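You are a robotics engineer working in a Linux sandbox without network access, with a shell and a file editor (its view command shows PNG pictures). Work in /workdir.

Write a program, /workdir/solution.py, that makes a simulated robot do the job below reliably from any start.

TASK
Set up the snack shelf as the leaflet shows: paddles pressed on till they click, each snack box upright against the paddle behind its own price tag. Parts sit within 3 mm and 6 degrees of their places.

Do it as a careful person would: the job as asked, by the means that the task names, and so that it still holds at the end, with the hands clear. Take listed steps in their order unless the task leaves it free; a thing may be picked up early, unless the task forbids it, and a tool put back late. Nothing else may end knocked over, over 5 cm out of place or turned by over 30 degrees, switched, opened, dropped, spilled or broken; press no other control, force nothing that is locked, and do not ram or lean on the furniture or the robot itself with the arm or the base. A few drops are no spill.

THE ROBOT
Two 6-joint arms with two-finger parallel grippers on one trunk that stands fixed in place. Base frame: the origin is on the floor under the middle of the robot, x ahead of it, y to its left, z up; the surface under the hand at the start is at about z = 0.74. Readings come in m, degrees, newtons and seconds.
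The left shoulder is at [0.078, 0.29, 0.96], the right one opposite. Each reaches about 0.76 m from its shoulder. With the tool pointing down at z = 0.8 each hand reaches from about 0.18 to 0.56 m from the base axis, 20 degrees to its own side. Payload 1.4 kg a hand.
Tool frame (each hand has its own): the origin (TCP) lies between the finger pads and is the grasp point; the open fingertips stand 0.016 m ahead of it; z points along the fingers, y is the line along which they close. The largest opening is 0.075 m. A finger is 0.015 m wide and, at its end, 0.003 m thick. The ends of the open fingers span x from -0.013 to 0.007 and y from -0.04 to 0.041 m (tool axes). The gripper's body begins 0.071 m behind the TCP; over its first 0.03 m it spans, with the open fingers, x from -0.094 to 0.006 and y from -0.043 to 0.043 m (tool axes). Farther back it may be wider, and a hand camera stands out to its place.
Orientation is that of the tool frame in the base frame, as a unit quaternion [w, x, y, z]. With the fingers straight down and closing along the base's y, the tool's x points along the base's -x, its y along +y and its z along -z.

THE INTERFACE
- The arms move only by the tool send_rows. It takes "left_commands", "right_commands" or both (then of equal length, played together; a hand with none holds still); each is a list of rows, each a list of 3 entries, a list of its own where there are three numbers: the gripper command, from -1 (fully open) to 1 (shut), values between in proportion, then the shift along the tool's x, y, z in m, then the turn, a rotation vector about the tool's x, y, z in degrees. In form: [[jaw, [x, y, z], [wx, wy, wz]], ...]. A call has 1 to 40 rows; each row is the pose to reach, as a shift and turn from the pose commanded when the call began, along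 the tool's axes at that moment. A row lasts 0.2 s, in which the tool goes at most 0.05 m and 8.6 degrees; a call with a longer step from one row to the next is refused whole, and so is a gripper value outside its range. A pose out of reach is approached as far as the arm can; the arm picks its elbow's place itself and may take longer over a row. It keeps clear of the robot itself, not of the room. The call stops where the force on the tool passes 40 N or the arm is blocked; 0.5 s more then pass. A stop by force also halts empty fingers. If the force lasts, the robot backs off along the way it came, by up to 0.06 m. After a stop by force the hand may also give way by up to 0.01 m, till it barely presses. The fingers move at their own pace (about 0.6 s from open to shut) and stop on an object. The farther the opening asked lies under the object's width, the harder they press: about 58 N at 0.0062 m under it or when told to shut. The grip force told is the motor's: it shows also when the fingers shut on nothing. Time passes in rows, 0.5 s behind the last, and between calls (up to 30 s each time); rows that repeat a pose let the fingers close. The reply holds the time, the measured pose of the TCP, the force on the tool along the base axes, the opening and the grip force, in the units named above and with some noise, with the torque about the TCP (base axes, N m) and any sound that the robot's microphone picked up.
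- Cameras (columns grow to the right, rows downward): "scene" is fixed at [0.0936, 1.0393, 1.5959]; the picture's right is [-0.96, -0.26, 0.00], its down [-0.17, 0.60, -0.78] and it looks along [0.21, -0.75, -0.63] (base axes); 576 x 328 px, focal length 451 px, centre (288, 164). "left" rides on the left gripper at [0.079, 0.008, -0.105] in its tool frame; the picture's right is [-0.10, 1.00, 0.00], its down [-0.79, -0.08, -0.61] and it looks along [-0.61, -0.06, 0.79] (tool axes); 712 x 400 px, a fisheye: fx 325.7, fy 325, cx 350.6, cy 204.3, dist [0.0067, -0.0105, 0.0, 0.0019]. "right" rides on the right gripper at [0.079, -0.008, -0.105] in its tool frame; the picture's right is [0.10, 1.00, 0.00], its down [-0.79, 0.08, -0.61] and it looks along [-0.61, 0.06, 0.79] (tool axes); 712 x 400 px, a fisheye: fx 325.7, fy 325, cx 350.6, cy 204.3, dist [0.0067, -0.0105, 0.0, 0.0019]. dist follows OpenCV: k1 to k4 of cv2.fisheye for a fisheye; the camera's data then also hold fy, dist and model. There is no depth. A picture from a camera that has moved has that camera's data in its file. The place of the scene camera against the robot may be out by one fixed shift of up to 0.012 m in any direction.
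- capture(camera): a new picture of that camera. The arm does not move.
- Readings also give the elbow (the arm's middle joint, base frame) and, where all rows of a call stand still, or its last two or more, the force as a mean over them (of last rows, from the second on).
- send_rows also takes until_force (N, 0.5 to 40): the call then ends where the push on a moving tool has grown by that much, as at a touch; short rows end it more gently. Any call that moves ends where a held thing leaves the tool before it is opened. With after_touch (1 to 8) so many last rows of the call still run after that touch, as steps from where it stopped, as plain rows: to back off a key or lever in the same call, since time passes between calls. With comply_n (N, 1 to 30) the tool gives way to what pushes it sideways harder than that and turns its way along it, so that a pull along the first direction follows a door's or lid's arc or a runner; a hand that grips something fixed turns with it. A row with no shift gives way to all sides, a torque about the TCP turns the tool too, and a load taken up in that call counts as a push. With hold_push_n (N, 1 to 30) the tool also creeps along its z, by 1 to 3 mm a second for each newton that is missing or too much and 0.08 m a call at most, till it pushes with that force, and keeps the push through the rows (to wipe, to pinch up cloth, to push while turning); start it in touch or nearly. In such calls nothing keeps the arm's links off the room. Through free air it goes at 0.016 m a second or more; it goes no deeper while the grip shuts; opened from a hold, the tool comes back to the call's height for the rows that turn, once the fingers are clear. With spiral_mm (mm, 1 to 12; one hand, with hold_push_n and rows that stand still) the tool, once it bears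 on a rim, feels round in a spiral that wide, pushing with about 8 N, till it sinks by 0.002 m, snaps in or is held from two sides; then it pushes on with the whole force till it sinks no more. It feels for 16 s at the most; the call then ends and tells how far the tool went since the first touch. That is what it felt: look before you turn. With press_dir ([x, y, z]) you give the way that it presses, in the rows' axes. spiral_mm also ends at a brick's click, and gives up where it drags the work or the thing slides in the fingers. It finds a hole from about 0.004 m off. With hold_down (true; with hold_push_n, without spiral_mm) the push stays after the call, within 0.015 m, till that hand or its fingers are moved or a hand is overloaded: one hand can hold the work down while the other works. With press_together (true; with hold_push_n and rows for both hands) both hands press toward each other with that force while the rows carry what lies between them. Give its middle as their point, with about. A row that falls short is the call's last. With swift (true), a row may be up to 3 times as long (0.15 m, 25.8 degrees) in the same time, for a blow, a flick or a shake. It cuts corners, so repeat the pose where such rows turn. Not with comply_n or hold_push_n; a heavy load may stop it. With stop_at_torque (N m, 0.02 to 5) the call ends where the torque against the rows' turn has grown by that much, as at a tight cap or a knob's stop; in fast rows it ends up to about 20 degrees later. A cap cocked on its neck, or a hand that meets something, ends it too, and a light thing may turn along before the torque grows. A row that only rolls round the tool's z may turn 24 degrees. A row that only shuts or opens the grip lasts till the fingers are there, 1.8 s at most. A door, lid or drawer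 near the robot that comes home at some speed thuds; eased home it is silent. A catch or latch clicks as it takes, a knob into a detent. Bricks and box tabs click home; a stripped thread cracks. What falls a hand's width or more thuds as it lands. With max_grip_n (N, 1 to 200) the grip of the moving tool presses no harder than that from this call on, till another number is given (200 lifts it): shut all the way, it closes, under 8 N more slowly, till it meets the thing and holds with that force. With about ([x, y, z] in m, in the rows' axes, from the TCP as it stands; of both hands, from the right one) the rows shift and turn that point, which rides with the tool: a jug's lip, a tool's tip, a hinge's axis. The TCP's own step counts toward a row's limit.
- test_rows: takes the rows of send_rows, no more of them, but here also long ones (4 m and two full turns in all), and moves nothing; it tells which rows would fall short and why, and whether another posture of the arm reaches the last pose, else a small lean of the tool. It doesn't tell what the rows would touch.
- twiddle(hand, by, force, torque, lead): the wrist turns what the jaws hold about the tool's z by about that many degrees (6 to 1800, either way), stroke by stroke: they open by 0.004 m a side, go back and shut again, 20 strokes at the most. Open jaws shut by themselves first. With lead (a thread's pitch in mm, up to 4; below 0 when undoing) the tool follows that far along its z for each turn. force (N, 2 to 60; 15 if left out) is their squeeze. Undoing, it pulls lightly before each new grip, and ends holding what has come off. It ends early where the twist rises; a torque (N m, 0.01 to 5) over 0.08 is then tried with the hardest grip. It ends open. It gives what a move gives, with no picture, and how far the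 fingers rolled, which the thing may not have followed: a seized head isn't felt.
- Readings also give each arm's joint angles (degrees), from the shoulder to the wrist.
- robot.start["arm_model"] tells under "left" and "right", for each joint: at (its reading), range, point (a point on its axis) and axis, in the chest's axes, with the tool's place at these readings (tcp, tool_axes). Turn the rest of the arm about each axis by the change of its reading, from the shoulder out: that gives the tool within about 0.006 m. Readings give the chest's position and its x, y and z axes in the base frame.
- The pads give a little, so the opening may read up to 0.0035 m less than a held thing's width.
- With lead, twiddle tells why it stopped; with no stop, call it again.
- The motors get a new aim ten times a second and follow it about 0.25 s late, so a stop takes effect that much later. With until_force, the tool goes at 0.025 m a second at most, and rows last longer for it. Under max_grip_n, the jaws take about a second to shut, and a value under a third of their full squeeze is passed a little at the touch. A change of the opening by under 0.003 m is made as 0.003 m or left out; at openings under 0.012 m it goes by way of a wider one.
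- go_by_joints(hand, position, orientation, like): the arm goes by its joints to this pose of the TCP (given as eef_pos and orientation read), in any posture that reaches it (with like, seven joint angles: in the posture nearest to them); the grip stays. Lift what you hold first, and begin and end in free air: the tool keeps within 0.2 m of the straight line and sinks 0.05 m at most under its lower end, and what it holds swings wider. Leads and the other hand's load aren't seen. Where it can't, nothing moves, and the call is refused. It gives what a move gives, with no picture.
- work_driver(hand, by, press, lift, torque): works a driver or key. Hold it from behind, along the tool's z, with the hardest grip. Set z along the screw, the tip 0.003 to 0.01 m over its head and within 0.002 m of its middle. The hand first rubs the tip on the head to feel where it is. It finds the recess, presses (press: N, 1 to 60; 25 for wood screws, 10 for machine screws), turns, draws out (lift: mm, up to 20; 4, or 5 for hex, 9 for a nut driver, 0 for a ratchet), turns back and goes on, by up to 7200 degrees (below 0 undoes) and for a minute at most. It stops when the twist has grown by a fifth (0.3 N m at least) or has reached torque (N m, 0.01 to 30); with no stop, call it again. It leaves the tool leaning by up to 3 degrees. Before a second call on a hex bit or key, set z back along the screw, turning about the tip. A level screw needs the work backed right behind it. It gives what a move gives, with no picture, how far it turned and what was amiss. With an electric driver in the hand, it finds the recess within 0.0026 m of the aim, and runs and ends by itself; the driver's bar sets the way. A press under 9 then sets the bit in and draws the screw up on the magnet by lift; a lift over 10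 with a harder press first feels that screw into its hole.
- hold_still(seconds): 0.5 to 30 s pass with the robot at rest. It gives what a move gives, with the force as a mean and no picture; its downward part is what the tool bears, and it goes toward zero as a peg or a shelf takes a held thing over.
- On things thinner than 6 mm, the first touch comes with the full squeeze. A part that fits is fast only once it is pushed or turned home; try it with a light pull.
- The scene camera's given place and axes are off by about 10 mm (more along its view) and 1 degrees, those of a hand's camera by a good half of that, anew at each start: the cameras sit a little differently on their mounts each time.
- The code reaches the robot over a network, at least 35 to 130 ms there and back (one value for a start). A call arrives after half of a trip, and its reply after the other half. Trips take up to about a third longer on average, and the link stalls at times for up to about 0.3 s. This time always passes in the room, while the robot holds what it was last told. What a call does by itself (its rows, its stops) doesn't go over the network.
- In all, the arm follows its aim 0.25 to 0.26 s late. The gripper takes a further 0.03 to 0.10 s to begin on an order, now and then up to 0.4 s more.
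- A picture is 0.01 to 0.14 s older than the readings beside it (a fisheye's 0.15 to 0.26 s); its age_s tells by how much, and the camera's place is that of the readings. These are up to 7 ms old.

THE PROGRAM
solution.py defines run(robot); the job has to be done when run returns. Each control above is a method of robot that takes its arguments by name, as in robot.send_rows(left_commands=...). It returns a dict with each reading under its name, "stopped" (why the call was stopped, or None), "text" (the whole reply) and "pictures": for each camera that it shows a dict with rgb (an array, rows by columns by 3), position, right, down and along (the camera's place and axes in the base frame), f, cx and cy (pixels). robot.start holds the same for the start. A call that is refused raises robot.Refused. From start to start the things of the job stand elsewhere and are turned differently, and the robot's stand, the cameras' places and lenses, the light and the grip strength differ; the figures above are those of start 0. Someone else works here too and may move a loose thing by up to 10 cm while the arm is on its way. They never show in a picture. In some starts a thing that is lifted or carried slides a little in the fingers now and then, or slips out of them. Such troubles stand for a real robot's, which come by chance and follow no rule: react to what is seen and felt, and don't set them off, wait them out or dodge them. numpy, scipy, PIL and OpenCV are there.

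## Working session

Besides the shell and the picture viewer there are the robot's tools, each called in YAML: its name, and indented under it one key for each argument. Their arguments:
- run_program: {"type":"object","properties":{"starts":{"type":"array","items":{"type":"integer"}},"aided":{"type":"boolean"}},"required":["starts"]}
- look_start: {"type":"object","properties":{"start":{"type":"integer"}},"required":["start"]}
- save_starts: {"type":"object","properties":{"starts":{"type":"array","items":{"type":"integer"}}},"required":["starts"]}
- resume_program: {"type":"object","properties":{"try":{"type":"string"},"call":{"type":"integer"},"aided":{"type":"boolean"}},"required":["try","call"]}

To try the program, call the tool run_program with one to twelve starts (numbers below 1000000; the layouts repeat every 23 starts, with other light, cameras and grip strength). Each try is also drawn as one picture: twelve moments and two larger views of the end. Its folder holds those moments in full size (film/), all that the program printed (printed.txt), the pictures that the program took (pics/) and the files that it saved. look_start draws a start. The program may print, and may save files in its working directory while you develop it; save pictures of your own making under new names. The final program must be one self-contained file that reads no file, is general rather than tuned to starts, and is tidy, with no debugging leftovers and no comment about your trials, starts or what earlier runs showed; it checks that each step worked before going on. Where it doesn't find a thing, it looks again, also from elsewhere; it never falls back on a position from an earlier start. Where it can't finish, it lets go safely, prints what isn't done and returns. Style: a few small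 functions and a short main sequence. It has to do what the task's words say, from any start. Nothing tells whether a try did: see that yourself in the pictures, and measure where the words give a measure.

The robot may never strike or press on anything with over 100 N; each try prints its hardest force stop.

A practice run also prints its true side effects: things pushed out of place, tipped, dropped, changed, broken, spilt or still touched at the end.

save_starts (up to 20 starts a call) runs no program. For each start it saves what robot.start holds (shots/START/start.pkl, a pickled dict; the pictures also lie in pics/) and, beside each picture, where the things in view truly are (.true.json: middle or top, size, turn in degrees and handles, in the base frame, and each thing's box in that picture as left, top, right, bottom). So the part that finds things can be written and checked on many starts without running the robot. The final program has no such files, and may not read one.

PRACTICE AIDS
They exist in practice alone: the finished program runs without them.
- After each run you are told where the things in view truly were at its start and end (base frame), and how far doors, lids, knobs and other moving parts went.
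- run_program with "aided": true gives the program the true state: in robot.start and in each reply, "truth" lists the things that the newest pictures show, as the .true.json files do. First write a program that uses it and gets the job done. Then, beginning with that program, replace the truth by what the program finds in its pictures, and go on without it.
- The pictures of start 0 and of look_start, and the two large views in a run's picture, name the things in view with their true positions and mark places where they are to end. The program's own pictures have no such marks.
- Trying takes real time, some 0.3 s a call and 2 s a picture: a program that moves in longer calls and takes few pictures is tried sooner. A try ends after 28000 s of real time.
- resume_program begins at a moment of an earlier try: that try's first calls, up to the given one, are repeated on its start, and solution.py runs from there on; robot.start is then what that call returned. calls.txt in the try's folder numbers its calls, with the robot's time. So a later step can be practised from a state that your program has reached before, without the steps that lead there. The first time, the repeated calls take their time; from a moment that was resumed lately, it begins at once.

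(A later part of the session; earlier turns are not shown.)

```bash
cd /workdir; cat src/a_geo.py src/b_shape.py
```

```text
"""Sets up the snack shelf: tracks, paddles, dividers, price tags and boxes, in the leaflet's order.

Lengths are in mm and angles in degrees. The world frame is the base frame raised to the table top.
A thing's own frame has its origin under its middle, x along its width and y toward its back.
"""
import copy
import itertools

import cv2
import numpy as np
from scipy.spatial.transform import Rotation

inv, norm = np.linalg.inv, np.linalg.norm
TABLE = 740
SIDE = {'left': 1, 'right': -1}


# ---------------------------------------------------------------- poses

def move(x=0, y=0, z=0):
    x, y, z = np.broadcast_arrays(x, y, z)
    M = np.tile(np.eye(4), x.shape + (1, 1))
    M[..., :3, 3] = np.stack([x, y, z], -1)
    return M


def turn(axis, angle):
    a = np.radians(angle)
    i, j = (axis + 1) % 3, (axis + 2) % 3
    M = np.tile(np.eye(4), np.shape(a) + (1, 1))
    M[..., i, i] = M[..., j, j] = np.cos(a)
    M[..., j, i], M[..., i, j] = np.sin(a), -np.sin(a)
    return M


def pose_of(step):
    """The pose that a step (shift, rotation vector) stands for."""
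    step = np.asarray(step, float)
    M = move(*np.moveaxis(step[..., :3], -1, 0))
    M[..., :3, :3] = Rotation.from_rotvec(np.radians(step[..., 3:])).as_matrix()
    return M


def step_of(M):
    return np.concatenate([M[..., :3, 3], np.degrees(Rotation.from_matrix(M[..., :3, :3]).as_rotvec())], -1)


def carry(M, points):
    return points @ np.swapaxes(M[..., :3, :3], -1, -2) + M[..., None, :3, 3]


def flat(x, y, yaw):
    return move(x, y) @ turn(2, yaw)


def yaw_of(M):
    return np.degrees(np.arctan2(M[..., 1, 0], M[..., 0, 0]))


def unit(v):
    return v / (norm(v, axis=-1, keepdims=True) + 1e-12)


def ramp(value, low, high):
    return np.clip((value - low) / (high - low), 0, 1)


def grid(*axes):
    return np.array(list(itertools.product(*axes)), float)


# ---------------------------------------------------------------- kinematics

LOW, HIGH = np.array([-143, -83, 7, -83, 7, -113]), np.array([168, 113, 170, 83, 173, 113])
DOWN = turn(1, 180)


def links(side, q):
    """The frames of shoulder, elbow, wrist and tool at joint angles q."""
    q = np.moveaxis(q, -1, 0)
    shoulder = move(60, 300 * side, 220) @ turn(2, -side * q[0]) @ move(20) @ turn(1, q[1])
    elbow = shoulder @ move(z=264) @ turn(1, q[2] - 90)
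    wrist = elbow @ move(245, 0, 60) @ turn(1, q[3] - 90)
    tool = wrist @ move(z=-74) @ turn(0, side * (q[4] - 90)) @ turn(2, side * q[5]) @ move(-44, 0, -166.3) @ DOWN
    return shoulder, elbow, wrist, tool


def forward(side, q):
    return links(side, q)[3]


def backward(side, M):
    """Joint angles for the tool pose M; out of reach the arm comes out stretched."""
    x, z = M[..., :3, 0], M[..., :3, 2]
    centre = M[..., :3, 3] - 166.3 * z - 44 * x - [60, 300 * side, 220]
    out = unit(centre * [1, 1, 0])
    across = np.cross([0, 0, 1], out)
    dip = np.arctan2((z * out).sum(-1), z[..., 2]) % (2 * np.pi)
    axis = out * np.cos(dip)[..., None] - np.sin(dip)[..., None] * [0, 0, 1]
    swing = np.arcsin(np.clip((z * across).sum(-1), -1, 1))
    roll = np.arctan2((x * np.cross(z, axis)).sum(-1), (x * axis).sum(-1))
    r, h = (centre * out).sum(-1) - 20 - 74 * np.sin(dip), centre[..., 2] - 74 * np.cos(dip)
    upper, fore = 264, np.hypot(245, 60)
    bend = np.arccos(np.clip((r * r + h * h - upper ** 2 - fore ** 2) / (2 * upper * fore), -1, 1))
    shoulder = np.arctan2(r, h) - np.arctan2(fore * np.sin(bend), upper + fore * np.cos(bend))
    elbow = bend + np.arctan2(60, 245)
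    heading = np.arctan2(out[..., 1], out[..., 0])
    return np.degrees(np.stack([-side * heading, shoulder, elbow, dip - shoulder - elbow,
                                np.pi / 2 + side * swing, -side * roll], -1))


def room(q):
    """Degrees left to the nearest joint limit or to the stretched arm."""
    return np.minimum(np.minimum(q - LOW, HIGH - q).min(-1), q[..., 2] - 28)


def tool_at(point, yaw=0, pitch=0):
    """The tool at point, leaning by pitch from straight down toward the heading yaw."""
    return move(*point) @ turn(2, yaw) @ turn(1, -pitch) @ DOWN


def hand_balls(side, opening):
    """Balls (centre, radius) that stand for the fingers, the gripper, the wrist and the camera, in the tool frame."""
    edges = np.array([[(7, 0, 16, 0), (7, 0, -57, 0)], [(7, 3, 16, 0), (7, 23, -57, 0)], [(-3, 0, 16, 0), (-47, 0, -33, 0)],
                      [(-3, 3, 16, 0), (-47, 12, -33, 0)], [(2, 0, 16, 0), (-30, 0, -57, 0)], [(-47, 5, -33, 0), (-88, 8, -57, 0)]])
    along = np.array([0, .08, .16, .25, .35, .47, .62, .8, 1])[:, None, None]
    finger = (edges[:, 0] + along * (edges[:, 1] - edges[:, 0])).reshape(-1, 4) + [0, opening / 2, 0, 0]
    body = grid((-82, -63, -44, -25, -6), (-31, -10, 10, 31), [-70], [13])
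    others = [(-44, 0, -105, 36), (-44, 0, -166, 55), (85, 8 * side, -114, 18), (55, 4 * side, -110, 10), (25, 0, -105, 12)]
    return np.vstack([finger, finger * [1, -1, 1, 1], body, others])


# ---------------------------------------------------------------- what the things look like

NONE, BARE, DARK, LIGHT, BLACK, GREY, WHITE, WOOD, ORANGE, YELLOW, RED, GREEN = range(12)


def rect(a0, a1, b0, b1):
    return [(a0, b0), (a1, b0), (a1, b1), (a0, b1)]


def arc(a, b, radius, angles):
    return [(a + radius * np.cos(t), b + radius * np.sin(t)) for t in np.radians(angles)]


def prism(outline, low, high, colour, axis=2, crease=0., rounding=.5):
    """Edges as (start, end, one face's normal, the other's, (colour, weight as a crease, rounding))."""
    corners = np.array(outline, float)
    sides = np.roll(corners, -1, 0) - corners
    normals = np.insert(unit(sides[:, ::-1] * [1, -1]), axis, 0, 1)
    up, look, edges = np.eye(3)[axis], (colour, crease, rounding), []
    for i, (a, b) in enumerate(zip(np.insert(corners, axis, 0, 1), np.insert(corners + sides, axis, 0, 1))):
        edges += [(a + up * low, b + up * low, normals[i], -up, look),
                  (a + up * high, b + up * high, normals[i], up, look),
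                  (a + up * low, a + up * high, normals[i], normals[i - 1], look)]
    return edges


def block(box, colour, **more):
    return prism(rect(*box[:4]), *box[4:], colour, **more)


def mark(outline, level, colour, axis=2, side=1):
    """The outline of a hole or a print on a face."""
    return [(a, b, out, np.eye(3)[axis] * side, (colour, -1, 0))
            for a, b, out, _, _ in prism(outline, level, level, colour, axis)[::3]]


class Shape:
    """Solid boxes, and points along the edges that a camera can see."""

    def __init__(self, boxes, edges, spacing=2.5, like=None):
        self.boxes = np.array(boxes, float).reshape(-1, 3, 2)
        self.corners = np.array([grid(*box) for box in self.boxes])
        edges = np.array(edges, float)
        counts = np.maximum(1, norm(edges[:, 1] - edges[:, 0], axis=1) // spacing).astype(int)
        self.counts = counts = like.counts if like else counts
        start, end, first, second, look = np.repeat(edges, counts, 0).transpose(1, 0, 2)
        points = start + (end - start) * np.concatenate([(np.arange(n) + .5) / n for n in counts])[:, None]
        a, b, c = [depth_in(points + .2 * way, self.boxes).max(1) > 0
                   for way in (first - second, second - first, first + second)]
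        self.real = real = like.real if like else (look[:, 1] < 0) | ~((a | b) & ~c | a & b)
        self.points, self.along = points[real], unit(end - start)[real]
        self.first, self.second = first[real], second[real]
        self.colour, self.crease, self.rounding = look[real, 0].astype(int), look[real, 1], look[real, 2]

    def outline(self, eye, pick=slice(None)):
        """Edge points as seen from eye: where they are, the way out of the thing, weight and colour."""
        points, first, second, crease = self.points[pick], self.first[pick], self.second[pick], self.crease[pick]
        sight = unit(eye[..., None, :] - points)
        one, two, painted = (sight * first).sum(-1), (sight * second).sum(-1), crease < 0
        corner = np.where(painted[:, None], first, first + second)
        out = unit(np.cross(self.along[pick], sight))
        out *= np.sign((out * corner).sum(-1, keepdims=True))
        rim = (one * two < 0) & ~painted
        weight = np.where(painted, two > .25, np.where(rim, 1, (one > 0) * crease))
        points = points + self.rounding[pick, None] * np.where(rim[..., None], out - corner, -.3 * corner)
        return points, out, weight, self.colour[pick] * (rim | painted)


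def depth_in(points, boxes):
    """How deep each point lies in each box; negative outside."""
    return np.minimum(points[..., None, :] - boxes[..., 0], boxes[..., 1] - points[..., None, :]).min(-1)


LANES, GUIDES = (-90, 0, 90), (-45, 45)
DIM = dict(
    shelf=dict(W=136.85,Y0=-94,Y1=93.8,H=70,sw=25.64,s0=-89.53,s1=-84.53,zr=30,yr=-79.8,zs=39.9,zf=12.5,ws=133.8,wy=89.6,go=5.22,gy=82.7,gz=49,fy=-72.4,fz=33.4,lw=12.1,l0=11.9,l1=26.9,pr=4.2,pz=15,yf=-57,yb=35,zb=2.4),
    track=dict(w=21,y0=-80,y1=80,h=13.5,tw=10.3,t0=59.5,t1=69,H=30,r=.6,hr=4.9,hf=-62.2,hb=30.4,l0=10.75,l1=13.27,ly0=-78,ly1=50.6,rt=1),
    paddle=dict(w=27,y0=-13,y1=-8.7,H=75,sw=16.5,y2=13,sh=24,r=1,z0=0,ow=10.5,o0=-2.5,o1=6.5),
    divider=dict(t=1.5,l=84,H=62,R=14,r=.5),
    leaflet=dict(w=212,d=162,H=281,z=2,y=0),
    tag=dict(w=25,d=2,H=34,r=.5), box=dict(w=33,d=18,H=95,r=.7), block=dict(w=34,d=48,H=14,r=1), rack=dict(w=35,d=60,H=20,r=1,h=4,i=42))
def G(d): return type('G',(),d)


def shelf_shape(d, **k):
    g=G(d); W=g.W
    boxes = [(-W,W,g.Y0,g.Y1,g.zb,g.zf),(-W,W,g.Y0,g.yr,g.zb,g.zr),(-W,W,g.wy,g.Y1,g.zb,g.H),(-W,-g.ws,g.yr,g.wy,g.zb,g.zs),(g.ws,W,g.yr,g.wy,g.zb,g.zs)]
    edges = [edge for box in boxes for edge in block(box, NONE)]
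    for x in GUIDES:
        for box in (x-g.go,x+g.go,g.gy,g.wy,g.zf,g.gz),(x-g.go,x+g.go,g.yr,g.fy,g.zf,g.fz):
            boxes.append(box)
            edges += [edge for edge in block(box, DARK, rounding=0) if edge[0][0] == edge[1][0]]
    for x in LANES:
        edges += mark(rect(x-g.sw,x+g.sw,g.s0,g.s1), g.zr, DARK)
        edges += mark(rect(x-g.lw,x+g.lw,g.l0,g.l1), g.Y0, LIGHT, 1, -1)
        for y in g.yf, g.yb:
            edges += prism(arc(x, y, g.pr, range(0, 360, 45)), g.zf, g.pz, NONE, rounding=0)
    return Shape(boxes, edges, **k)


def track_shape(d, **k):
    g=G(d); body, tongue = (-g.w,g.w,g.y0,g.y1,0,g.h),(-g.tw,g.tw,g.t0,g.t1,g.h-1,g.H)
    edges = block(body, DARK, rounding=g.r) + block(tongue, ORANGE, rounding=g.rt)
    for y in g.hf, g.hb:
        edges += mark(arc(0, y, g.hr, range(0, 360, 36)), g.h, DARK)
    edges += mark(rect(g.l0,g.l1,g.ly0,g.ly1), g.h, LIGHT) + mark(rect(-g.l1,-g.l0,g.ly0,g.ly1), g.h, LIGHT)
    return Shape([body, tongue], edges, **k)


def paddle_shape(d, **k):
    g=G(d); plate, socket = (-g.w,g.w,g.y0,g.y1,g.z0,g.H),(-g.sw,g.sw,g.y1-1,g.y2,0,g.sh)
    edges = block(plate, WHITE, rounding=g.r) + block(socket, WHITE, crease=.5, rounding=g.r)
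    return Shape([plate, socket], edges, **k)


def divider_shape(d, **k):
    g=G(d); outline = [(-g.l,0),(g.l,0)] + arc(g.l-g.R,g.H-g.R,g.R,(0,30,60,90)) + arc(g.R-g.l,g.H-g.R,g.R,(90,120,150,180))
    return Shape([(-g.t,g.t,-g.l,g.l,0,g.H-8),(-g.t,g.t,-g.l+8,g.l-8,0,g.H)], prism(outline,-g.t,g.t,WHITE,0,rounding=g.r), **k)


def leaflet_shape(d, **k):
    g=G(d); lean = move(0, g.y, g.z) @ turn(0, np.degrees(np.arctan2(g.H, g.d)))
    edges = [(*carry(lean, np.array([a, b])), lean[:3, :3] @ out, lean[:3, :3] @ face, look)
             for a, b, out, face, look in mark(rect(-g.w, g.w, 0, np.hypot(g.d, g.H)), 0, WHITE)]
    return Shape([(-g.w, g.w, g.d * t, g.d + 10, 0, g.H * t) for t in np.linspace(.04, 1, 9)], edges, 6, **k)


def rack_shape(d, **k):
    g=G(d); boxes = [(-g.w,g.w,-g.d,g.d,0,g.h),(-g.w,g.w,-g.d,-g.i,0,g.H),(-g.w,g.w,g.i,g.d,0,g.H)]
    return Shape(boxes, [edge for box in boxes for edge in block(box, WOOD, rounding=g.r)], **k)


def plain_shape(d, colour, crease, **k):
    g=G(d); box = (-g.w,g.w,-g.d,g.d,0,g.H)
    return Shape([box], block(box, colour, crease=crease, rounding=g.r), **k)


def grips(axis, width, points, spare, cost=0):
    """Ways to close on this width along an axis of a thing, from all sides: (tool pose, width, opening, cost)."""
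    across = [turn(2, 90), np.eye(4), turn(0, 90)][axis]
    return [(move(*point) @ across @ turn(2, flip) @ turn(1, tilt) @ move(-2, 0, -8), width, min(75, width + spare), cost)
            for point in points for flip in (0, 180) for tilt in np.arange(0, 360, 7.5)]


class Kind:
    """A kind of thing: its shape, the ways it rests with the colour at some heights, and the ways to grip it."""

    def __init__(self, name, shape, rests, ways=(), force=0, turns=(0,)):
        self.name, self.shape, self.rests, self.force, self.turns = name, shape, rests, force, turn(2, turns)
        if ways:
            self.grips, self.widths, self.openings, self.costs = map(np.array, zip(*ways))


UPRIGHT, FACE_DOWN = np.eye(4), move(0, 37.5, 13) @ turn(0, 90)
COLOURS = {'yellow': YELLOW, 'red': RED, 'green': GREEN}
SHELF = Kind('shelf', shelf_shape(DIM['shelf']), [(UPRIGHT, {8: GREY})])
LEAFLET = Kind('leaflet', leaflet_shape(DIM['leaflet']), [(UPRIGHT, {8: WHITE})])
RACK = Kind('rack', rack_shape(DIM['rack']), [(UPRIGHT, {3: WOOD, 18: WOOD})], turns=(0, 180))
BLOCK = Kind('tag block', plain_shape(DIM['block'], WOOD, 0), [(UPRIGHT, {12: WOOD})], turns=(0, 180))
HOLDERS = RACK, BLOCK
TRACK = Kind('track', track_shape(DIM['track']), [(UPRIGHT, {10: BLACK, 24: ORANGE})],
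             [way for y in (-60, -35, -12, 12, 35, 60) for way in grips(0, 42, [(0, y, 11)], 18, (y / 50) ** 2)]
             + grips(1, 9, [(0, 64, 25)], 14, 4), 200)
PADDLE = Kind('paddle', paddle_shape(DIM['paddle']), [(UPRIGHT, {12: WHITE, 40: WHITE, 66: WHITE}), (FACE_DOWN, {3: WHITE, 20: WHITE})],
              grips(0, 54, [(0, -11, 40), (0, -11, 58)], 18) + grips(0, 54, [(0, -11, 66)], 9, 1.5) + grips(1, 4, [(0, -11, 58)], 20)
              + grips(0, 33, [(0, 3, 12)], 16, .5) + grips(2, 24, [(0, 4, 12)], 20, 1), 200)
DIVIDER = Kind('divider', divider_shape(DIM['divider']), [(move(z=4), {38: WHITE, 58: WHITE})],
               [way for y in (-60, -30, 0, 30, 60) for way in grips(0, 3, [(0, y, 46)], 20, (y / 45) ** 2)], 200, (0, 180))
TAGS = [Kind(name + ' tag', plain_shape(DIM['tag'], colour, 0), [(move(z=4), {22: colour, 33: colour})],
             grips(1, 4, [(0, 0, 29)], 16) + grips(0, 50, [(0, 0, 29)], 18, .5), 30, (0, 180)) for name, colour in COLOURS.items()]
BOXES = [Kind(name + ' box', plain_shape(DIM['box'], colour, .5), [(UPRIGHT, {60: colour, 90: colour})],
              grips(0, 66, [(0, 0, 74)], 9) + grips(1, 36, [(0, 0, 87)], 16, 1), 10, (0, 180)) for name, colour in COLOURS.items()]
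```

```bash
cd /workdir; cat src/c_see.py src/d_world.py
```

```text
# ---------------------------------------------------------------- pictures

class Picture:
    """A hand camera's picture, with the arm's readings at that moment."""

    def __init__(self, arm, shot):
        self.arm, self.q, self.aim, self.gap = arm, arm.q, arm.aim, arm.gap
        self.focal, self.centre = np.array([shot['f'], shot['fy']]), np.array([shot['cx'], shot['cy']])
        self.dist, self.rgb = shot['dist'], shot['rgb']
        self.forget()

    def forget(self):
        self.maps, self.free = {}, self.beside_hand()

    def camera(self, change=None):
        return self.arm.pose(change, self) @ self.arm.mount(change)

    def project(self, points):
        radius = np.hypot(points[..., 0], points[..., 1]) + 1e-9
        angle = np.arctan2(radius, points[..., 2])
        bent = angle * np.polyval([*self.dist[::-1], 1], angle * angle)
        return points[..., :2] * (bent / radius)[..., None] * self.focal + self.centre

    def beside_hand(self):
        rows, columns = np.indices(self.rgb.shape[:2])
        free = np.hypot(columns - self.centre[0], rows - self.centre[1]) < 340
        free[[0, -1]] = free[:, [0, -1]] = 0
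        half, view = self.gap / 2, inv(self.arm.mount())
        parts = [[(7, 0, 16), (7, 3, 16), (-3, 0, 16), (7, 0, -20), (7, 10.5, -20), (-35, 0, -20)],
                 [(7, 0, -20), (7, 10.5, -20), (-35, 0, -20), (7, 0, -57), (7, 25, -57), (-80, 0, -57)],
                 grid((-90, 8), (-half, 25), (-55, -72))]
        return self.without(free, [carry(view, (np.array(part) + [0, half, 0]) * [1, side, 1]) for part in parts for side in (-1, 1)])

    def without(self, mask, hulls):
        """The mask less the convex bodies with these corners, given in the camera's frame."""
        mask = mask.astype(np.uint8)
        for corners in hulls:
            dense = np.linspace(corners[:, None], corners[None], 5).reshape(-1, 3)
            if (dense[:, 2] > 0).any():
                cv2.fillConvexPoly(mask, cv2.convexHull(self.project(dense[dense[:, 2] > 0]).astype(np.int32)), 0)
        return cv2.erode(mask, np.ones((7, 7))) > 0

    def cached(self, key, make):
        if key not in self.maps:
            self.maps[key] = make()
        return self.maps[key]

    def smooth(self):
        return self.cached('smooth', lambda: cv2.GaussianBlur(self.rgb.astype(np.float32), (0, 0), .6))

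    def edges(self, blur):
        """Edge strength and direction (as a doubled angle), spread over blur pixels."""
        def sharp():
            image = np.log(cv2.GaussianBlur(self.rgb.astype(np.float32), (0, 0), 1) + 25)
            x, y = cv2.Sobel(image, -1, 1, 0, scale=1 / 8), cv2.Sobel(image, -1, 0, 1, scale=1 / 8)
            xx, yy, xy = (x * x).mean(2), (y * y).mean(2), (x * y).mean(2)
            size = np.maximum(np.sqrt(xx + yy) - .004, 0)
            return np.dstack([xx - yy, 2 * xy]) * (size / (size + .015) / (xx + yy + 1e-9) * self.free)[..., None]
        return self.cached(('edges', blur), lambda: (cv2.GaussianBlur(self.cached('sharp', sharp), (0, 0), blur)
                                                     * max(1, blur / 1.5)).astype(np.float16))

    def colours(self):
        """For each pixel and each colour of the job, how well it fits, from 0 to 255."""
        def make():
            red, green, blue = np.moveaxis(np.log(cv2.GaussianBlur(self.smooth(), (0, 0), .7) + 12) - self.arm.table_colour, -1, 0)
            light, warm, leafy = (red + green + blue) / 3, red - blue, green - (red + blue) / 2
            hue, vivid = np.degrees(np.arctan2(leafy, warm)), np.hypot(warm, 3 * leafy)
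            bare, pale = ramp(warm + .03 * light, .08, .02) * ramp(vivid, .3, .15), light + 2.2 * (warm - .12)
            glare = ramp(self.smooth()[..., 2], 246, 253)
            bare, plain = bare * (1 - glare), (1 - bare) * (1 - glare) * ramp(vivid, .48, .34)
            fits = [0 * light, bare, ramp(light, .3, -2.2), ramp(light, -2.2, .3), plain * ramp(light, -.4, -1.1),
                    plain * ramp(light, -1.4, -.8) * ramp(pale, .3, -.05), plain * ramp(pale, -.7, 0),
                    ramp(vivid, .28, .45) * ramp(vivid, .9, .7) * ramp(abs(hue - 4), 10, 4),
                    ramp(vivid, .6, 1.5) * ramp(abs(hue - 4), 14, 7), ramp(vivid, .4, 1.1) * ramp(abs(hue - 16), 10, 5),
                    ramp(vivid, .2, .9) * ramp(abs(hue + 18), 18, 8), ramp(vivid, .3, .9) * ramp(abs(hue - 55), 42, 28)]
            return (np.dstack(fits) * 255).astype(np.uint8)
        return self.cached('colours', make)

    def at(self, pixels):
        height, width = self.free.shape
        pixels = np.rint(pixels).astype(int)
        return pixels[..., 1].clip(0, height - 1), pixels[..., 0].clip(0, width - 1)

    def lines(self, M, points, along, out):
        """Pixels of edge points, the outward normals there, and the pixels per mm of edge."""
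        pixels, ahead, aside = [self.project(carry(M, p)) for p in (points, points + .1 * along, points + .1 * out)]
        normal = unit(ahead - pixels)[..., ::-1] * [-1, 1]
        return pixels, normal * np.sign(((aside - pixels) * normal).sum(-1, keepdims=True)), norm(ahead - pixels, axis=-1) * 10

    def response(self, pixels, normal, colour, blur):
        """How much the picture looks like the edges drawn at these pixels."""
        field, x, y = self.edges(blur)[self.at(pixels)], normal[..., 0], normal[..., 1]
        inner, outer = [self.colours()[(*self.at(pixels + side * (blur + .5) * normal), colour)] / 255 for side in (-1, 1)]
        return field[..., 0] * (x * x - y * y) + field[..., 1] * 2 * x * y + np.clip(inner - outer, -.4, .6)

    def nearest_edges(self, pixels, normal, colour, spread):
        """Offset to the nearest fitting edge along each normal, and its strength."""
        offsets = np.arange(-int(5 * spread + 5), int(5 * spread + 5) + 1) / 2
        probes = pixels[:, None] + normal[:, None] * offsets[:, None]
        rows = [(probes + normal[:, None, ::-1] * [k, -k]).astype(np.float32) for k in (-1.5, 0, 1.5)]
        profile = sum(cv2.remap(self.smooth(), row, None, cv2.INTER_CUBIC) for row in rows) / 3
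        slope = np.sqrt(((profile[:, 2:] - profile[:, :-2]) ** 2).mean(-1))
        tint = self.colours()[(*self.at(probes), colour[:, None])] / 255
        a, b, c, offsets = slope[:, :-2], slope[:, 1:-1], slope[:, 2:], offsets[2:-2]
        strength = np.maximum(b - 1.5, 0) * (b >= a) * (b > c) * (tint[:, :-4] - tint[:, 4:] > -.02)
        strength /= strength + 4
        best = np.arange(len(b)), (strength * np.exp(-.5 * (offsets / spread) ** 2)).argmax(1)
        a, b, c = a[best], b[best], c[best]
        return offsets[best[1]] + .25 * (a - c) / np.minimum(a - 2 * b + c, -1e-6) * (strength[best] > 0), strength[best]


def hidden(points, eye, solids):
    """Which points lie behind one of the solids (pairs of pose and boxes), seen from eye."""
    views = inv(np.array([pose for pose, boxes in solids for _ in boxes]))
    boxes = np.concatenate([boxes for _, boxes in solids])[:, None]
    start = carry(views, points)
    rate = 1 / (carry(views, eye[None]) - start + 1e-9)
    a, b = (boxes[..., 0] + .3 - start) * rate, (boxes[..., 1] - .3 - start) * rate
    enter, leave = np.minimum(a, b).max(-1), np.maximum(a, b).min(-1)
    return ((enter < leave) & (leave > 0) & (enter < 1)).any(0)


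class Fit:
    """Fits a shape's pose in the camera's frame to the edges of a picture, from a guess and its covariance."""

    def __init__(self, picture, shape, guess, doubt, others=(), seed=0):
        self.picture, self.shape, self.guess, self.doubt, self.others = picture, shape, guess, doubt, list(others)
        self.pose, self.support, self.amount, self.spread, self.surprise = guess, 0, 0, 0, 0
        if self.choose_points():
            self.spread = np.sqrt(np.median(((self.slopes() @ doubt) * self.slopes()).sum(1)))
            if self.spread > 1:
                self.pose = guess @ pose_of(self.scatter(np.random.default_rng(seed)))
            if self.choose_points():
                self.polish()

    def choose_points(self):
        picture, shape, eye = self.picture, self.shape, inv(self.pose)[:3, 3]
        points, out, weight, colour = shape.outline(eye)
        pixels, _, scale = picture.lines(self.pose, points, shape.along, out)
        seen = np.flatnonzero((weight > 0) & picture.free[picture.at(pixels)])
        if len(seen):
            seen = seen[~hidden(carry(self.pose, shape.points[seen]), np.zeros(3), [(self.pose, shape.boxes)] + self.others)]
        self.seen, self.edge, self.colour = seen, (points[seen], shape.along[seen], out[seen]), colour[seen]
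        self.weight = (weight * np.minimum(1, scale / 1.6))[seen]
        return self.weight.sum() > 8

    def slopes(self):
        """How far each edge point moves along its normal, for each component of a step."""
        pixels, normal, _ = self.picture.lines(self.pose, *self.edge)
        moved = self.picture.project(carry(self.pose @ pose_of(np.eye(6) * .01), self.edge[0]))
        return ((moved - pixels) * normal).sum(-1).T * 100

    def scatter(self, rng):
        """The best step among ever closer random trials."""
        mean, scatter = np.zeros(6), self.doubt * 2
        few = rng.permutation(len(self.seen))[:150]
        _, normal, _ = self.picture.lines(self.pose, *[part[few] for part in self.edge])
        for blur in np.repeat([b for b in (8, 4, 2, 1) if b < 1.1 * self.spread], 3):
            steps = rng.multivariate_normal(mean, scatter, 250)
            pixels = self.picture.project(carry(self.guess @ pose_of(steps), self.edge[0][few]))
            merit = self.picture.response(pixels, normal, self.colour[few], blur) @ self.weight[few]
            merit -= .3 * (steps @ inv(self.doubt) * steps).sum(1)
            best = steps[np.argsort(-merit)[:25]]
            mean, scatter = best.mean(0), np.cov(best.T) * 1.3 + scatter * .12
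        return mean

    def polish(self):
        for spread in 2, 1.5, 1, 1:
            pixels, normal, _ = self.picture.lines(self.pose, *self.edge)
            offset, strength = self.picture.nearest_edges(pixels, normal, self.colour, spread)
            slopes, so_far, step = self.slopes(), step_of(inv(self.guess) @ self.pose), np.zeros(6)
            for _ in range(4):
                weight = self.weight * strength / (1 + ((offset - slopes @ step) / (.7 * spread)) ** 2) ** 2
                self.sureness, pull = slopes.T @ (slopes * weight[:, None]), slopes.T @ (weight * offset)
                step = np.linalg.solve(self.sureness + inv(self.doubt), pull - inv(self.doubt) @ so_far)
            self.pose, self.pull = self.pose @ pose_of(step), pull - self.sureness @ step
        self.matched = (strength > .1) & (abs(offset - slopes @ step) < 1)
        self.amount = self.weight.sum()
        self.support = self.weight @ self.matched / self.amount
        self.surprise = np.sqrt((so_far + step) @ inv(self.doubt) @ (so_far + step))


# ---------------------------------------------------------------- where things are

# An arm's errors: joint offsets, their drift, sag under gravity, give under the motors' push, base shift, camera mount.
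OFFSET, DRIFT, SAG, GIVE, BASE, MOUNT = np.split(np.arange(31), [6, 12, 16, 22, 25])
USUAL = np.r_[np.zeros(12), 0, -.2, 1.4, 1, -.4, -.1, -.1, -.1, -.1, -.1, np.zeros(9)]
WANDER = np.array([.12, .15, .15, .2, .2, .2])
SPREAD = np.r_[2, 2.5, 2.5, 3, 3, 3, WANDER, .1, .15, .5, .8, [.12] * 6, 4, 4, 2, 5, 5, 9, .7, .7, .7]
ON_TABLE = np.array([1, 1, 0, 0, 0, 1])
MODEL_ERROR = np.diag([.15, .15, .15, .1, .1, .1]) ** 2


class World:
    """One Kalman filter over both arms' errors and the poses of all things."""

    def __init__(self):
        self.members, self.things, self.doubt = [], [], np.zeros((0, 0))

    def enrol(self, member, spread):
        member.slots = len(self.doubt) + np.arange(len(spread))
        self.members.append(member)
        self.doubt = np.pad(self.doubt, (0, len(spread)))
        self.unsettle(member.slots, np.diag(spread) ** 2)

    def unsettle(self, slots, doubt):
        self.doubt[slots] = self.doubt[:, slots] = 0
        self.doubt[np.ix_(slots, slots)] = doubt

    def state(self):
        return self.doubt.copy(), [(member, dict(vars(member))) for member in self.members]

    def restore(self, state):
        self.doubt = state[0].copy()
        for member, values in state[1]:
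            vars(member).update(values)

    def fade(self, slots, kept, spread):
        self.doubt[slots] *= kept[:, None]
        self.doubt[:, slots] *= kept
        self.doubt[slots, slots] += (1 - kept ** 2) * spread ** 2

    def view(self, picture, thing):
        """The thing in the camera's frame, and how that changes with the filter's state."""
        slots = np.unique(np.r_[picture.arm.slots, thing.chain()])
        change = np.vstack([np.zeros(len(self.doubt)), np.eye(len(self.doubt))[slots] * .01])
        poses = inv(picture.camera(change)) @ thing.pose(change)
        slopes = np.zeros((6, len(self.doubt)))
        slopes[:, slots] = step_of(inv(poses[0]) @ poses[1:]).T * 100
        return poses[0], slopes

    def solids(self, frame, but):
        return [(frame @ thing.pose(), thing.shape.boxes) for thing in self.things if thing is not but]

    def fit(self, picture, thing, tries=1):
        guess, slopes = self.view(picture, thing)
        doubt, others, fits = slopes @ self.doubt @ slopes.T + MODEL_ERROR, self.solids(inv(picture.camera()), thing), []
        while not fits or len(fits) < tries and fits[-1].spread > 2 and fits[-1].support < .85:
            fits.append(Fit(picture, thing.shape, guess, doubt, others, len(fits)))
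        return max(fits, key=lambda fit: fit.support)

    def learn(self, picture, thing, fit):
        soften = inv(np.eye(6) + fit.sureness @ MODEL_ERROR)
        sureness, pull, done = soften @ fit.sureness, soften @ fit.pull, np.zeros(len(self.doubt))
        for _ in range(2):
            now, slopes = self.view(picture, thing)
            gain = self.doubt @ slopes.T @ inv(np.eye(6) + sureness @ slopes @ self.doubt @ slopes.T)
            change = gain @ (pull - sureness @ (step_of(inv(fit.pose) @ now) - slopes @ done))
            for member in self.members:
                member.shift((change - done)[member.slots])
            done = change
        self.doubt -= gain @ sureness @ slopes @ self.doubt
        self.doubt = (self.doubt + self.doubt.T) / 2

    def measure(self, picture, thing, least=.55, tries=3):
        """Corrects the estimates by what the picture shows of the thing, if the fit is good."""
        fit = self.fit(picture, thing, tries)
        fit.good = fit.support > least and fit.surprise < 6
        if fit.good:
            self.learn(picture, thing, fit)
        return fit


class Thing:
    """A shape at a pose that is kept relative to its bearer: the table (None), another thing or an arm."""

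    def __init__(self, world, kind, bearer=None):
        self.world, self.kind, self.shape, self.local, self.bearer = world, kind, kind.shape, np.eye(4), bearer
        world.enrol(self, np.zeros(6))

    def pose(self, change=None):
        local = self.local if change is None else self.local @ pose_of(change[..., self.slots])
        return local if self.bearer is None else self.bearer.pose(change) @ local

    def chain(self):
        return self.slots if self.bearer is None else np.r_[self.slots, self.bearer.chain()]

    def shift(self, step):
        self.local = self.local @ pose_of(step)

    def put(self, bearer, local, spread):
        """Starts the estimate anew."""
        self.bearer, self.local = bearer, local
        self.world.unsettle(self.slots, 0)
        self.loosen(spread)

    def loosen(self, spread):
        """Adds doubt along the bearer's axes: about the TCP when in a hand, else about the thing's own origin."""
        axes = inv(self.local) @ (np.eye(4) if isinstance(self.bearer, Linkage) else move(*self.local[:3, 3]))
        slopes = step_of(axes @ pose_of(np.eye(6) * .01) @ inv(axes)).T * 100 * spread
        self.world.doubt[np.ix_(self.slots, self.slots)] += slopes @ slopes.T


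class Linkage:
    """An arm's readings and what is known of their errors."""

    def __init__(self, world, name, start):
        self.world, self.name, self.side, self.errors = world, name, SIDE[name], USUAL.copy()
        world.enrol(self, SPREAD)
        self.read(start)
        self.aim, self.table_colour = self.q, None
        shot = start['pictures'][name]
        camera = move(*np.array(shot['position']) * 1000 - [0, 0, TABLE])
        camera[:3, :3] = Rotation.from_matrix(np.c_[shot['right'], shot['down'], shot['along']]).as_matrix()
        self.bracket = inv(forward(self.side, self.q)) @ camera

    def read(self, reply):
        """Takes the joint angles, sharpened by the finer reading of the tool's pose."""
        tool = move(*np.array(reply[self.name + '_eef_pos']) * 1000 - [0, 0, TABLE])
        tool[:3, :3] = Rotation.from_quat(np.roll(reply[self.name + '_orientation'], -1)).as_matrix()
        q, trust = np.delete(reply[self.name + '_joint angles'], 2), np.repeat([.3, .6], 3)
        back = inv(forward(self.side, q))
        slopes = step_of(back @ forward(self.side, q + np.eye(6) * .01)) * 100 * trust
        self.q = q + np.linalg.solve(slopes @ slopes.T + np.eye(6), slopes @ (trust * step_of(back @ tool)))
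        self.gap = reply[self.name + '_finger_gap'] * 1000

    def misreading(self, q, errors):
        """What to add to joint readings to get the true angles."""
        upper, fore, dip = np.radians(np.moveaxis(np.cumsum(q[..., 1:4], -1), -1, 0))
        wrist = 1.6 * np.sin(dip)
        elbow = wrist + 5.2 * np.sin(fore - .24)
        loads = np.stack([elbow + 8.6 * np.sin(upper), elbow, wrist, .5 * np.cos(dip) * -np.cos(np.radians(q[..., 4]))], -1)
        return errors[..., OFFSET] + errors[..., DRIFT] + (errors[..., SAG] * loads) @ np.eye(6)[1:5]

    def pose(self, change=None, moment=None):
        """The tool's true pose, now or at the moment of a picture."""
        moment, errors = moment or self, self.errors + (0 if change is None else change[..., self.slots])
        q = moment.q + self.misreading(moment.q, errors) + errors[..., GIVE] * np.clip(moment.aim - moment.q, -2, 2)
        return move(*np.moveaxis(errors[..., BASE], -1, 0)) @ forward(self.side, q)

    def poses_at(self, q):
        return move(*self.errors[BASE]) @ forward(self.side, q + self.misreading(q, self.errors))

    def joints_for(self, tool):
        """The readings at which the tool truly has this pose."""
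        true = backward(self.side, move(*-self.errors[BASE]) @ tool)
        rough = true - self.misreading(true - self.errors[OFFSET], self.errors)
        return true - self.misreading(rough, self.errors)

    def mount(self, change=None):
        return self.bracket @ pose_of(self.errors[MOUNT] + (0 if change is None else change[..., self.slots[MOUNT]]))

    def chain(self):
        return self.slots

    def shift(self, step):
        self.errors = self.errors + step

    def drift(self, moved):
        kept = np.full(6, np.exp(-norm(moved) / 30))
        self.errors = self.errors.copy()
        self.errors[DRIFT] *= kept
        self.world.fade(self.slots[DRIFT], kept, WANDER)


def finger_shape(gap):
    outer = [(7, 3.8, 9.2), (6.9, 5.2, 1.2), (7, 7.6, -12.7), (7, 11, -20.8), (6.8, 16.6, -33.8), (6.7, 21.3, -44.8)]
    inner = [(-2.6, 0, 14.5), (-16.3, .3, 2.2), (-29.5, 1.1, -13.8), (-46.8, 2.3, -32.8)]
    edges = []
    for (line, out), side in itertools.product([(outer, 1), (inner, -1)], (-1, 1)):
        line = (np.array(line) + [0, gap / 2, 0]) * [1, side, 1]
        edges += [(a, b, (0, side * out, 0), (1, 0, 0), (DARK, -1, 0)) for a, b in zip(line, line[1:])]
    return Shape([(0, 0, 0, 0, 0, 0)], edges, spacing=1.2)


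def calibrate_camera(world, pictures):
    """Finds the table's colour, and the camera's place from the fingers, which stand out in the pictures' mean."""
    table, seen = grid(range(220, 560, 10), range(-400, 401, 10), [0]), []
    for picture in pictures:
        where = picture.at(picture.project(carry(inv(picture.camera()), table)))
        seen += list(picture.smooth()[where][picture.free[where]])
    seen = np.log(np.array(seen) + 12)
    pictures[0].arm.table_colour = seen[np.argsort(seen[:, 0] - seen[:, 2])[len(seen) // 20:len(seen) // 2]].mean(0)
    mean = copy.copy(pictures[-1])
    mean.rgb, mean.maps = np.mean([picture.rgb for picture in pictures], 0), {}
    mean.free = np.ones_like(mean.free)
    fingers = Thing(world, Kind('fingers', finger_shape(mean.gap), []), mean.arm)
    world.measure(mean, fingers, .45)
```

```bash
cd /workdir; cat src/e_find.py src/f_arm.py src/g_plan.py
```

```text
# ---------------------------------------------------------------- finding things

CELL = 4
XS, YS = np.arange(140, 880, CELL), np.arange(-720, 780, CELL)
CELLS = grid(XS, YS, [0])


class Chart:
    """What some pictures show over the table's cells, apart from the things that are known already."""

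    def __init__(self, pictures, known=()):
        self.views = []
        for picture in pictures:
            view = inv(picture.camera())
            hulls = [corners for thing in known for corners in carry(view @ thing.pose(), thing.shape.corners)]
            self.views.append((picture, view, picture.without(picture.free, hulls)))

    def sights(self, points):
        """For each picture, the pixels of the points and how well it shows them."""
        for picture, view, open_ in self.views:
            local = carry(view, points)
            where = picture.at(picture.project(local))
            yield picture, where, open_[where] * ramp(norm(local, axis=-1), 620, 280)

    def evidence(self, height, colour, against=BARE):
        """For each cell, how far the pictures speak for that colour at that height, from -1 to 1."""
        total, weights = 0, .5
        for picture, where, weight in self.sights(CELLS + [0, 0, height]):
            fits = picture.colours()
            total, weights = total + weight * (fits[(*where, colour)] / 255 - fits[(*where, against)] / 255), weights + weight
        return (total / weights).reshape(len(XS), len(YS)).astype(np.float32)

    def best_pictures(self, thing):
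        points = carry(thing.pose(), thing.shape.points[::5])
        shown = [(weight.mean(), picture) for picture, _, weight in self.sights(points)]
        return [picture for weight, picture in sorted(shown, key=lambda pair: -pair[0]) if weight > .08]

    def candidates(self, kind, rest, levels, allowed, count):
        """The likeliest poses by colour alone, each with its merit."""
        reach = int(norm(carry(rest, kind.shape.corners)[..., :2], axis=-1).max() + 14) // CELL
        patch, yaws = grid(*[np.arange(-reach, reach + 1) * CELL] * 2, [0]), np.arange(0, 360 / len(kind.turns), 10)
        merit = np.zeros((len(yaws), len(XS), len(YS)), np.float32)
        for height, colour in levels.items():
            evidence = self.evidence(height, colour)
            for k, yaw in enumerate(yaws):
                depth = depth_in(carry(inv(turn(2, yaw) @ rest), patch + [0, 0, height]), kind.shape.boxes).max(1)
                inside, around = ramp(depth, -3, 0), (depth < -6) & (depth > -14)
                kernel = (inside / inside.sum() - .5 * around / around.sum()).reshape(2 * reach + 1, -1)
                merit[k] += cv2.filter2D(evidence, -1, kernel, borderType=cv2.BORDER_CONSTANT) / len(levels)
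        merit *= allowed.reshape(merit.shape[1:])
        for _ in range(count):
            k, i, j = np.unravel_index(merit.argmax(), merit.shape)
            if merit[k, i, j] > .15:
                yield flat(XS[i], YS[j], yaws[k]) @ rest, merit[k, i, j]
            merit[np.arange(k - 3, k + 4) % len(yaws), max(i - 5, 0):i + 6, max(j - 5, 0):j + 6] = 0


def try_pose(world, thing, pose, chart, tries):
    """Fits the thing from a first guess to its best pictures; tells how much of its outline they bear out."""
    spread, least = (12, .75) if thing.kind is SHELF else (6, .55)
    thing.put(None, pose, ON_TABLE * [spread, spread, 0, 0, 0, 7] + .1)
    matched, amount = 0, 15
    for picture in chart.best_pictures(thing)[:4]:
        picture.arm.drift(30)
        fit = world.measure(picture, thing, least, tries)
        matched, amount = matched + fit.support * fit.amount, amount + fit.amount
    return matched / amount


def overlaps(world, thing):
    points = carry(thing.pose(), thing.shape.points)
    return any((depth_in(carry(inv(other.pose()), points), other.shape.boxes).max(1) > 1.5).mean() > .08
               for other in world.things if other.kind not in HOLDERS)


def find(world, things, pictures, allowed=np.ones(len(CELLS))):
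    """Looks for things of one kind in the pictures and enters those that it finds in the world."""
    kind, state, trials = things[0].kind, world.state(), []
    chart = Chart(pictures, [thing for thing in world.things if thing.kind not in HOLDERS and kind not in HOLDERS])
    for rest, levels in kind.rests:
        for pose, merit in chart.candidates(kind, rest, levels, allowed, 3 + 3 * len(things)):
            support = try_pose(world, things[0], pose, chart, 1)
            trials.append((support + .4 * merit, support, pose))
            log('   ',kind.name,things[0].pose()[:3,3],round(yaw_of(things[0].pose())),round(merit,2),round(support,2))
            world.restore(state)
    missing = list(things)
    for merit, support, pose in sorted(trials, key=lambda trial: -trial[0]):
        if missing and support > .55 and merit > .75:
            state = world.state()
            if try_pose(world, missing[0], pose, chart, 3) > .62 and not overlaps(world, missing[0]):
                world.things.append(missing.pop(0))
                world.things[-1].note=(round(merit,2),round(support,2))  # DEV
            else:
                world.restore(state)
    return not missing


# ---------------------------------------------------------------- keeping clear

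TRUNK = (-300, 135, -700, 700, 0, 165)


class Obstacles:
    """Upright columns round boxes; since they reach down to the table, what clears them also does so higher up."""

    def __init__(self, solids):
        frames, halves, tops = [], [], []
        for pose, boxes in solids:
            axis = pose[:3, abs(pose[2, :3]).argmin()]
            frame = flat(*pose[:2, 3], np.degrees(np.arctan2(axis[1], axis[0])))
            for box in boxes:
                corners = carry(inv(frame) @ pose, grid(*box))
                low, high = corners.min(0), corners.max(0)
                frames.append(inv(frame @ move(*(low + high)[:2] / 2)))
                halves.append((high - low)[:2] / 2)
                tops.append(high[2])
        self.frames, self.halves, self.tops = np.array(frames), np.array(halves), np.array(tops)

    def distance(self, points, pick=slice(None)):
        frames = self.frames[pick]
        aside = abs(np.einsum('...j,kij->...ki', points[..., :2], frames[:, :2, :2], optimize=True) + frames[:, :2, 3]) - self.halves[pick]
        above = points[..., 2:] - self.tops[pick]
        return np.sqrt((np.maximum(aside, 0) ** 2).sum(-1) + np.maximum(above, 0) ** 2) + np.minimum(np.maximum(aside.max(-1), above), 0)

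    def clearance(self, poses, balls):
        """The least distance of the balls from the columns and the table, for each pose."""
        points = carry(poses, balls[..., :3])
        middles = points.mean(-2)
        near = (self.distance(middles) < norm(points - middles[..., None, :], axis=-1).max() + 60).any(0)
        apart = self.distance(points, near).min(-1, initial=1000)
        return (np.minimum(apart, points[..., 2] * 1.5 + 2.5) - balls[..., 3]).min(-1)


def solids_round(arm, but):
    """All that the arm must keep clear of: the things, the trunk, and the other arm where it is parked."""
    parked = (0, 340, *sorted((-arm.side * 360, -arm.side * 700)), 0, 500)
    return arm.world.solids(np.eye(4), but) + [(np.eye(4), np.reshape([TRUNK, parked], (-1, 3, 2)))]


# ---------------------------------------------------------------- moving

# How far the aim has to lead a joint against its friction, when it turns down and when it turns up.
SLACK = np.array([[-.65, -1.7, -1.05, -1, -1.05, -.9], [.65, 1.2, 1.05, .9, 1.05, .9]])
BACK_OFF = np.array([.35, 0, .7, 0, .6, .6])


class Arm(Linkage):
    def __init__(self, robot, world, name):
        super().__init__(world, name, robot.start)
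        self.robot, self.slack, self.opening, self.held, self.squeeze = robot, SLACK.copy(), 75, None, 200
        self.lead, self.reply = np.zeros(6), robot.start

    def angles(self):
        """The joint readings less what the links give under the motors' push."""
        return self.q + self.errors[GIVE] * np.clip(self.aim - self.q, -2, 2)

    def relax(self):
        self.lead = np.zeros(6)
        self.send([self.angles()] * 2)

    def take_in(self, reply):
        before, self.reply = self.q, reply
        self.read(reply)
        self.drift(self.q - before)

    def resume(self, aim):
        """Sets the commanded pose outright, which rows, being relative, cannot do."""
        self.aim = aim.clip(LOW, HIGH)
        tool = forward(self.side, self.aim)
        self.take_in(self.robot.go_by_joints(
            hand=self.name, position=((tool[:3, 3] + [0, 0, TABLE]) / 1000).tolist(),
            orientation=np.roll(Rotation.from_matrix(tool[:3, :3]).as_quat(), 1).tolist(), like=np.insert(self.aim, 2, 0).tolist()))

    def send(self, aims, **options):
        """Runs through these joint aims; tells whether it got to their end."""
        rows = [self.aim]
        for aim in np.clip(aims, LOW, HIGH):
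            poses = forward(self.side, np.linspace(rows[-1], aim, 9))
            steps = step_of(inv(poses[:-1]) @ poses[1:]) * 8
            count = int(max(norm(steps[:, :3], axis=1).max() / 46, norm(steps[:, 3:], axis=1).max() / 8)) + 1
            rows += list(np.linspace(rows[-1], aim, count + 1)[1:])
        for first in range(1, len(rows), 40):
            some = np.array(rows[first:first + 40])
            steps = step_of(inv(forward(self.side, self.aim)) @ forward(self.side, some))
            commands = [[1 - self.opening / 37.5, (step[:3] / 1000).tolist(), step[3:].tolist()] for step in steps]
            self.take_in(self.robot.send_rows(**{self.name + '_commands': commands}, max_grip_n=self.squeeze, **options))
            self.aim = some[-1]
            if self.reply['stopped']:
                log('STOP', self.reply['stopped'])
                self.lead = np.zeros(6)
                self.resume(self.q)
                return False
        return True

    def follow(self, path, **options):
        """Moves through these joint readings, leading each joint by its friction."""
        aims, last = [], self.angles()
        for q in path:
            lead = np.where(abs(q - last) > .06, np.where(q > last, self.slack[1], self.slack[0]), self.lead)
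            aims += [last + lead] * int(abs(lead - self.lead).max() > 1) + [q + lead]
            last, self.lead = np.where(abs(q - last) > .06, q, last), lead
        return self.send(aims + aims[-1:], **options)

    def joints_along(self, tools):
        return self.joints_for(tools).clip(LOW + [1, 2, 16, 1, 1, 1], HIGH - 1.5)

    def slide(self, tool, pace=12, **options):
        """Moves on a straight line, by pace a row."""
        start = self.pose()
        way = step_of(inv(start) @ tool)
        count = int(max(norm(way[:3]), 3 * norm(way[3:])) / pace) + 1
        return self.follow(self.joints_along(start @ pose_of(np.linspace(0 * way, way, count + 1)[1:])), **options)

    def lift(self, height, pace=12):
        return self.slide(move(z=height) @ self.pose(), pace)

    def travel(self, tool):
        """Goes up, across and down, on the lowest way that keeps well clear."""
        start, balls, ways = self.pose(), hand_balls(self.side, max(self.gap, self.opening)), []
        if self.held:
            balls = np.vstack([balls, np.pad(carry(self.held.local, self.held.shape.points[::6]), ((0, 0), (0, 1)))])
        obstacles = Obstacles(solids_round(self, self.held))
        for extra in (-1000, 0, 25, 50, 80, 120, 170):
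            top = max(start[2, 3], tool[2, 3]) + extra
            up, down = [self.joints_along(move(z=np.linspace(0, max(top - end[2, 3], 0), 5)) @ end) for end in (start, tool)]
            across = np.linspace(up[-1], down[-1], 30)
            clear = obstacles.clearance(self.poses_at(across), balls)
            wanted = np.minimum(22, np.minimum(clear[0] + norm(across - across[0], axis=1), clear[-1] + norm(across - across[-1], axis=1)) - 2)
            rise, sink = [*up[1:], up[-1]] * int(top > start[2, 3]), [down[-1], *down[:0:-1]] * int(top > tool[2, 3])
            ways.append((min(0, (clear - wanted).min()) - max(extra, 0) / 100, rise + sink + [down[0]]))
            if (clear > wanted).all():
                break
        return self.follow(max(ways, key=lambda way: way[0])[1])

    def settle(self, tool, height=5):
        """Comes down on the pose with every joint turning one way, and learns from what it misses by."""
        goal, above = self.joints_along(move(z=[0, height]) @ tool)
        way = np.array([1, 1, -1, -1, 1, 1])
        way[[1, 3]] = np.sign(goal - above)[[1, 3]]
        way[2] = np.sign(goal[2] - above[2]) if abs(goal[2] - above[2]) > .15 else -1
        back = above - way * BACK_OFF
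        self.follow([back, back, *np.linspace(back, goal, 5)[1:]])
        self.slack[(way > 0) * 1, range(6)] -= .5 * np.clip(self.angles() - goal, -.6, .6)
        log('   settle', (self.angles() - goal) * 10, self.slack[(way > 0) * 1, range(6)] * 10)

    def set_fingers(self, opening, squeeze=200):
        self.opening, self.squeeze = opening, squeeze
        self.send([self.aim] * 3)

    def look(self):
        return Picture(self, self.robot.capture(camera=self.name)['pictures'][self.name])


# ---------------------------------------------------------------- choosing grips

REGRIP = 7


class Place:
    """Where a part may be put: a pose on a bearer, how far the part sinks in there, and the push that it takes."""

    def __init__(self, bearer, local, depth=0, push=0):
        self.bearer, self.local, self.depth, self.push = bearer, local, depth, push

    def pose(self):
        return self.local if self.bearer is None else self.bearer.pose() @ self.local


class Planner:
    """Weighs all grips of both arms on a part, and the stops on the way at which it could be gripped anew."""

    def __init__(self, arms, part):
        kind, self.arms, self.part, self.holder = part.kind, arms, part, part.bearer if part.bearer in arms else None
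        self.grips, self.widths, self.openings, self.costs = kind.grips, kind.widths, kind.openings, kind.costs
        if self.holder:
            like = norm(step_of(part.local @ kind.grips), axis=1).argmin()
            self.grips = np.r_[self.grips, inv(part.local)[None]]
            self.widths, self.openings, self.costs = [np.r_[each, each[like]] for each in (self.widths, self.openings, self.costs)]
        self.solids = {arm: solids_round(arm, part) for arm in arms}

    def reach_costs(self, arm, poses, wanted=True):
        tools = poses[:, None] @ self.grips
        tilt = np.degrees(np.arccos(np.clip(-tools[..., 2, 2], -1, 1)))
        costs, some = np.full(tilt.shape, np.inf), (tilt < 76) & wanted
        spare = np.minimum(room(arm.joints_for(tools[some])), room(arm.joints_for(move(z=35) @ tools[some])) + 2)
        costs[some] = np.where(spare > 2, 5 * ramp(spare, 12, 2) ** 2, np.inf)
        return costs + (tilt / 45) ** 2 + self.costs + ramp(poses[:, 1, 3:] * arm.side, 0, -300)

    def crowd_costs(self, arm, pose, solids, wanted, spare=100):
        costs, obstacles = np.full(len(self.grips), np.inf), Obstacles(solids + [(pose, self.part.shape.boxes)])
        if wanted.any():
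            openings = np.minimum(self.openings, self.widths + spare)[wanted]
            balls = {opening: hand_balls(arm.side, opening) for opening in set(openings)}
            clear = obstacles.clearance(pose @ self.grips[wanted], np.array([balls[opening] for opening in openings]))
            costs[wanted] = np.where(clear > .5, 8 * ramp(clear, 6, .5) ** 2, np.inf)
        return costs

    def grip_costs(self, pose, spare=100):
        """The cost of each grip of one arm and then of the other, with the part at this pose."""
        reach = [self.reach_costs(arm, pose[None])[0] for arm in self.arms]
        return np.concatenate([costs + self.crowd_costs(arm, pose, self.solids[arm], costs < np.inf, spare)
                               for arm, costs in zip(self.arms, reach)])

    @staticmethod
    def by_way_of(stops, ends):
        """The least cost from each grip and from each stop to an end."""
        for _ in range(3):
            from_stop = (stops + ends).min(1) + REGRIP
            ends = np.minimum(ends, (stops + from_stop[:, None]).min(0))
        return ends, from_stop

    def table_stops(self, starts, ends):
        """The free spots on the table that promise most."""
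        poses, costs, spots = [], [], flat(*grid(range(240, 561, 40), range(-400, 401, 40), np.arange(0, 360 / len(self.part.kind.turns), 30)).T)
        obstacles = Obstacles(self.part.world.solids(np.eye(4), self.part))
        for rest, _ in self.part.kind.rests[:2]:
            outline = carry(rest, self.part.shape.points[::10]) * [1, 1, 0]
            free = spots[obstacles.distance(carry(spots, outline)).min((1, 2)) > 22] @ rest
            alone = self.crowd_costs(self.arms[0], rest, [], np.ones(len(self.grips), bool))
            costs.append(np.hstack([self.reach_costs(arm, free, alone < np.inf) + alone for arm in self.arms]))
            poses.append(free)
        poses, costs = np.concatenate(poses), np.concatenate(costs)
        through = self.by_way_of(costs, starts)[1] + self.by_way_of(costs, ends)[1]
        chosen = []
        for first in self.by_way_of(costs, starts)[1] < self.by_way_of(costs, ends)[1], np.ones(len(poses), bool):
            chosen += [i for i in np.argsort(through + 1000 * ~first)[:60:3] if through[i] < np.inf]
        return [Place(None, poses[i]) for i in set(chosen)]

    def plan(self, goal, stops=None):
        """The whole cost, and arm, grip and place for the next move."""
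        def turned(places):
            return [Place(p.bearer, p.local @ T, p.depth, p.push) for p in places for T in self.part.kind.turns]

        if self.holder:
            starts = np.full(2 * len(self.grips), np.inf)
            starts[(self.arms.index(self.holder) + 1) * len(self.grips) - 1] = 0
        else:
            starts = self.grip_costs(self.part.pose())
        places = turned([goal])
        costs = 1.5 * np.array([self.grip_costs(place.pose(), 9) for place in places])
        ends, direct = costs.min(0), (starts + costs.min(0)).min()
        if direct > REGRIP + 4 + starts.min() + ends.min() or direct == np.inf:
            stops = turned(self.table_stops(starts, ends) if stops is None else stops)
            if stops:
                at_stops = np.array([self.grip_costs(stop.pose()) + stop.depth / 4 for stop in stops])
                costs, places = np.r_[costs, at_stops + self.by_way_of(at_stops, ends)[1][:, None]], places + stops
        place, choice = np.unravel_index((costs + starts).argmin(), costs.shape)
        return (costs + starts).min(), self.arms[choice // len(self.grips)], choice % len(self.grips), places[place]
```

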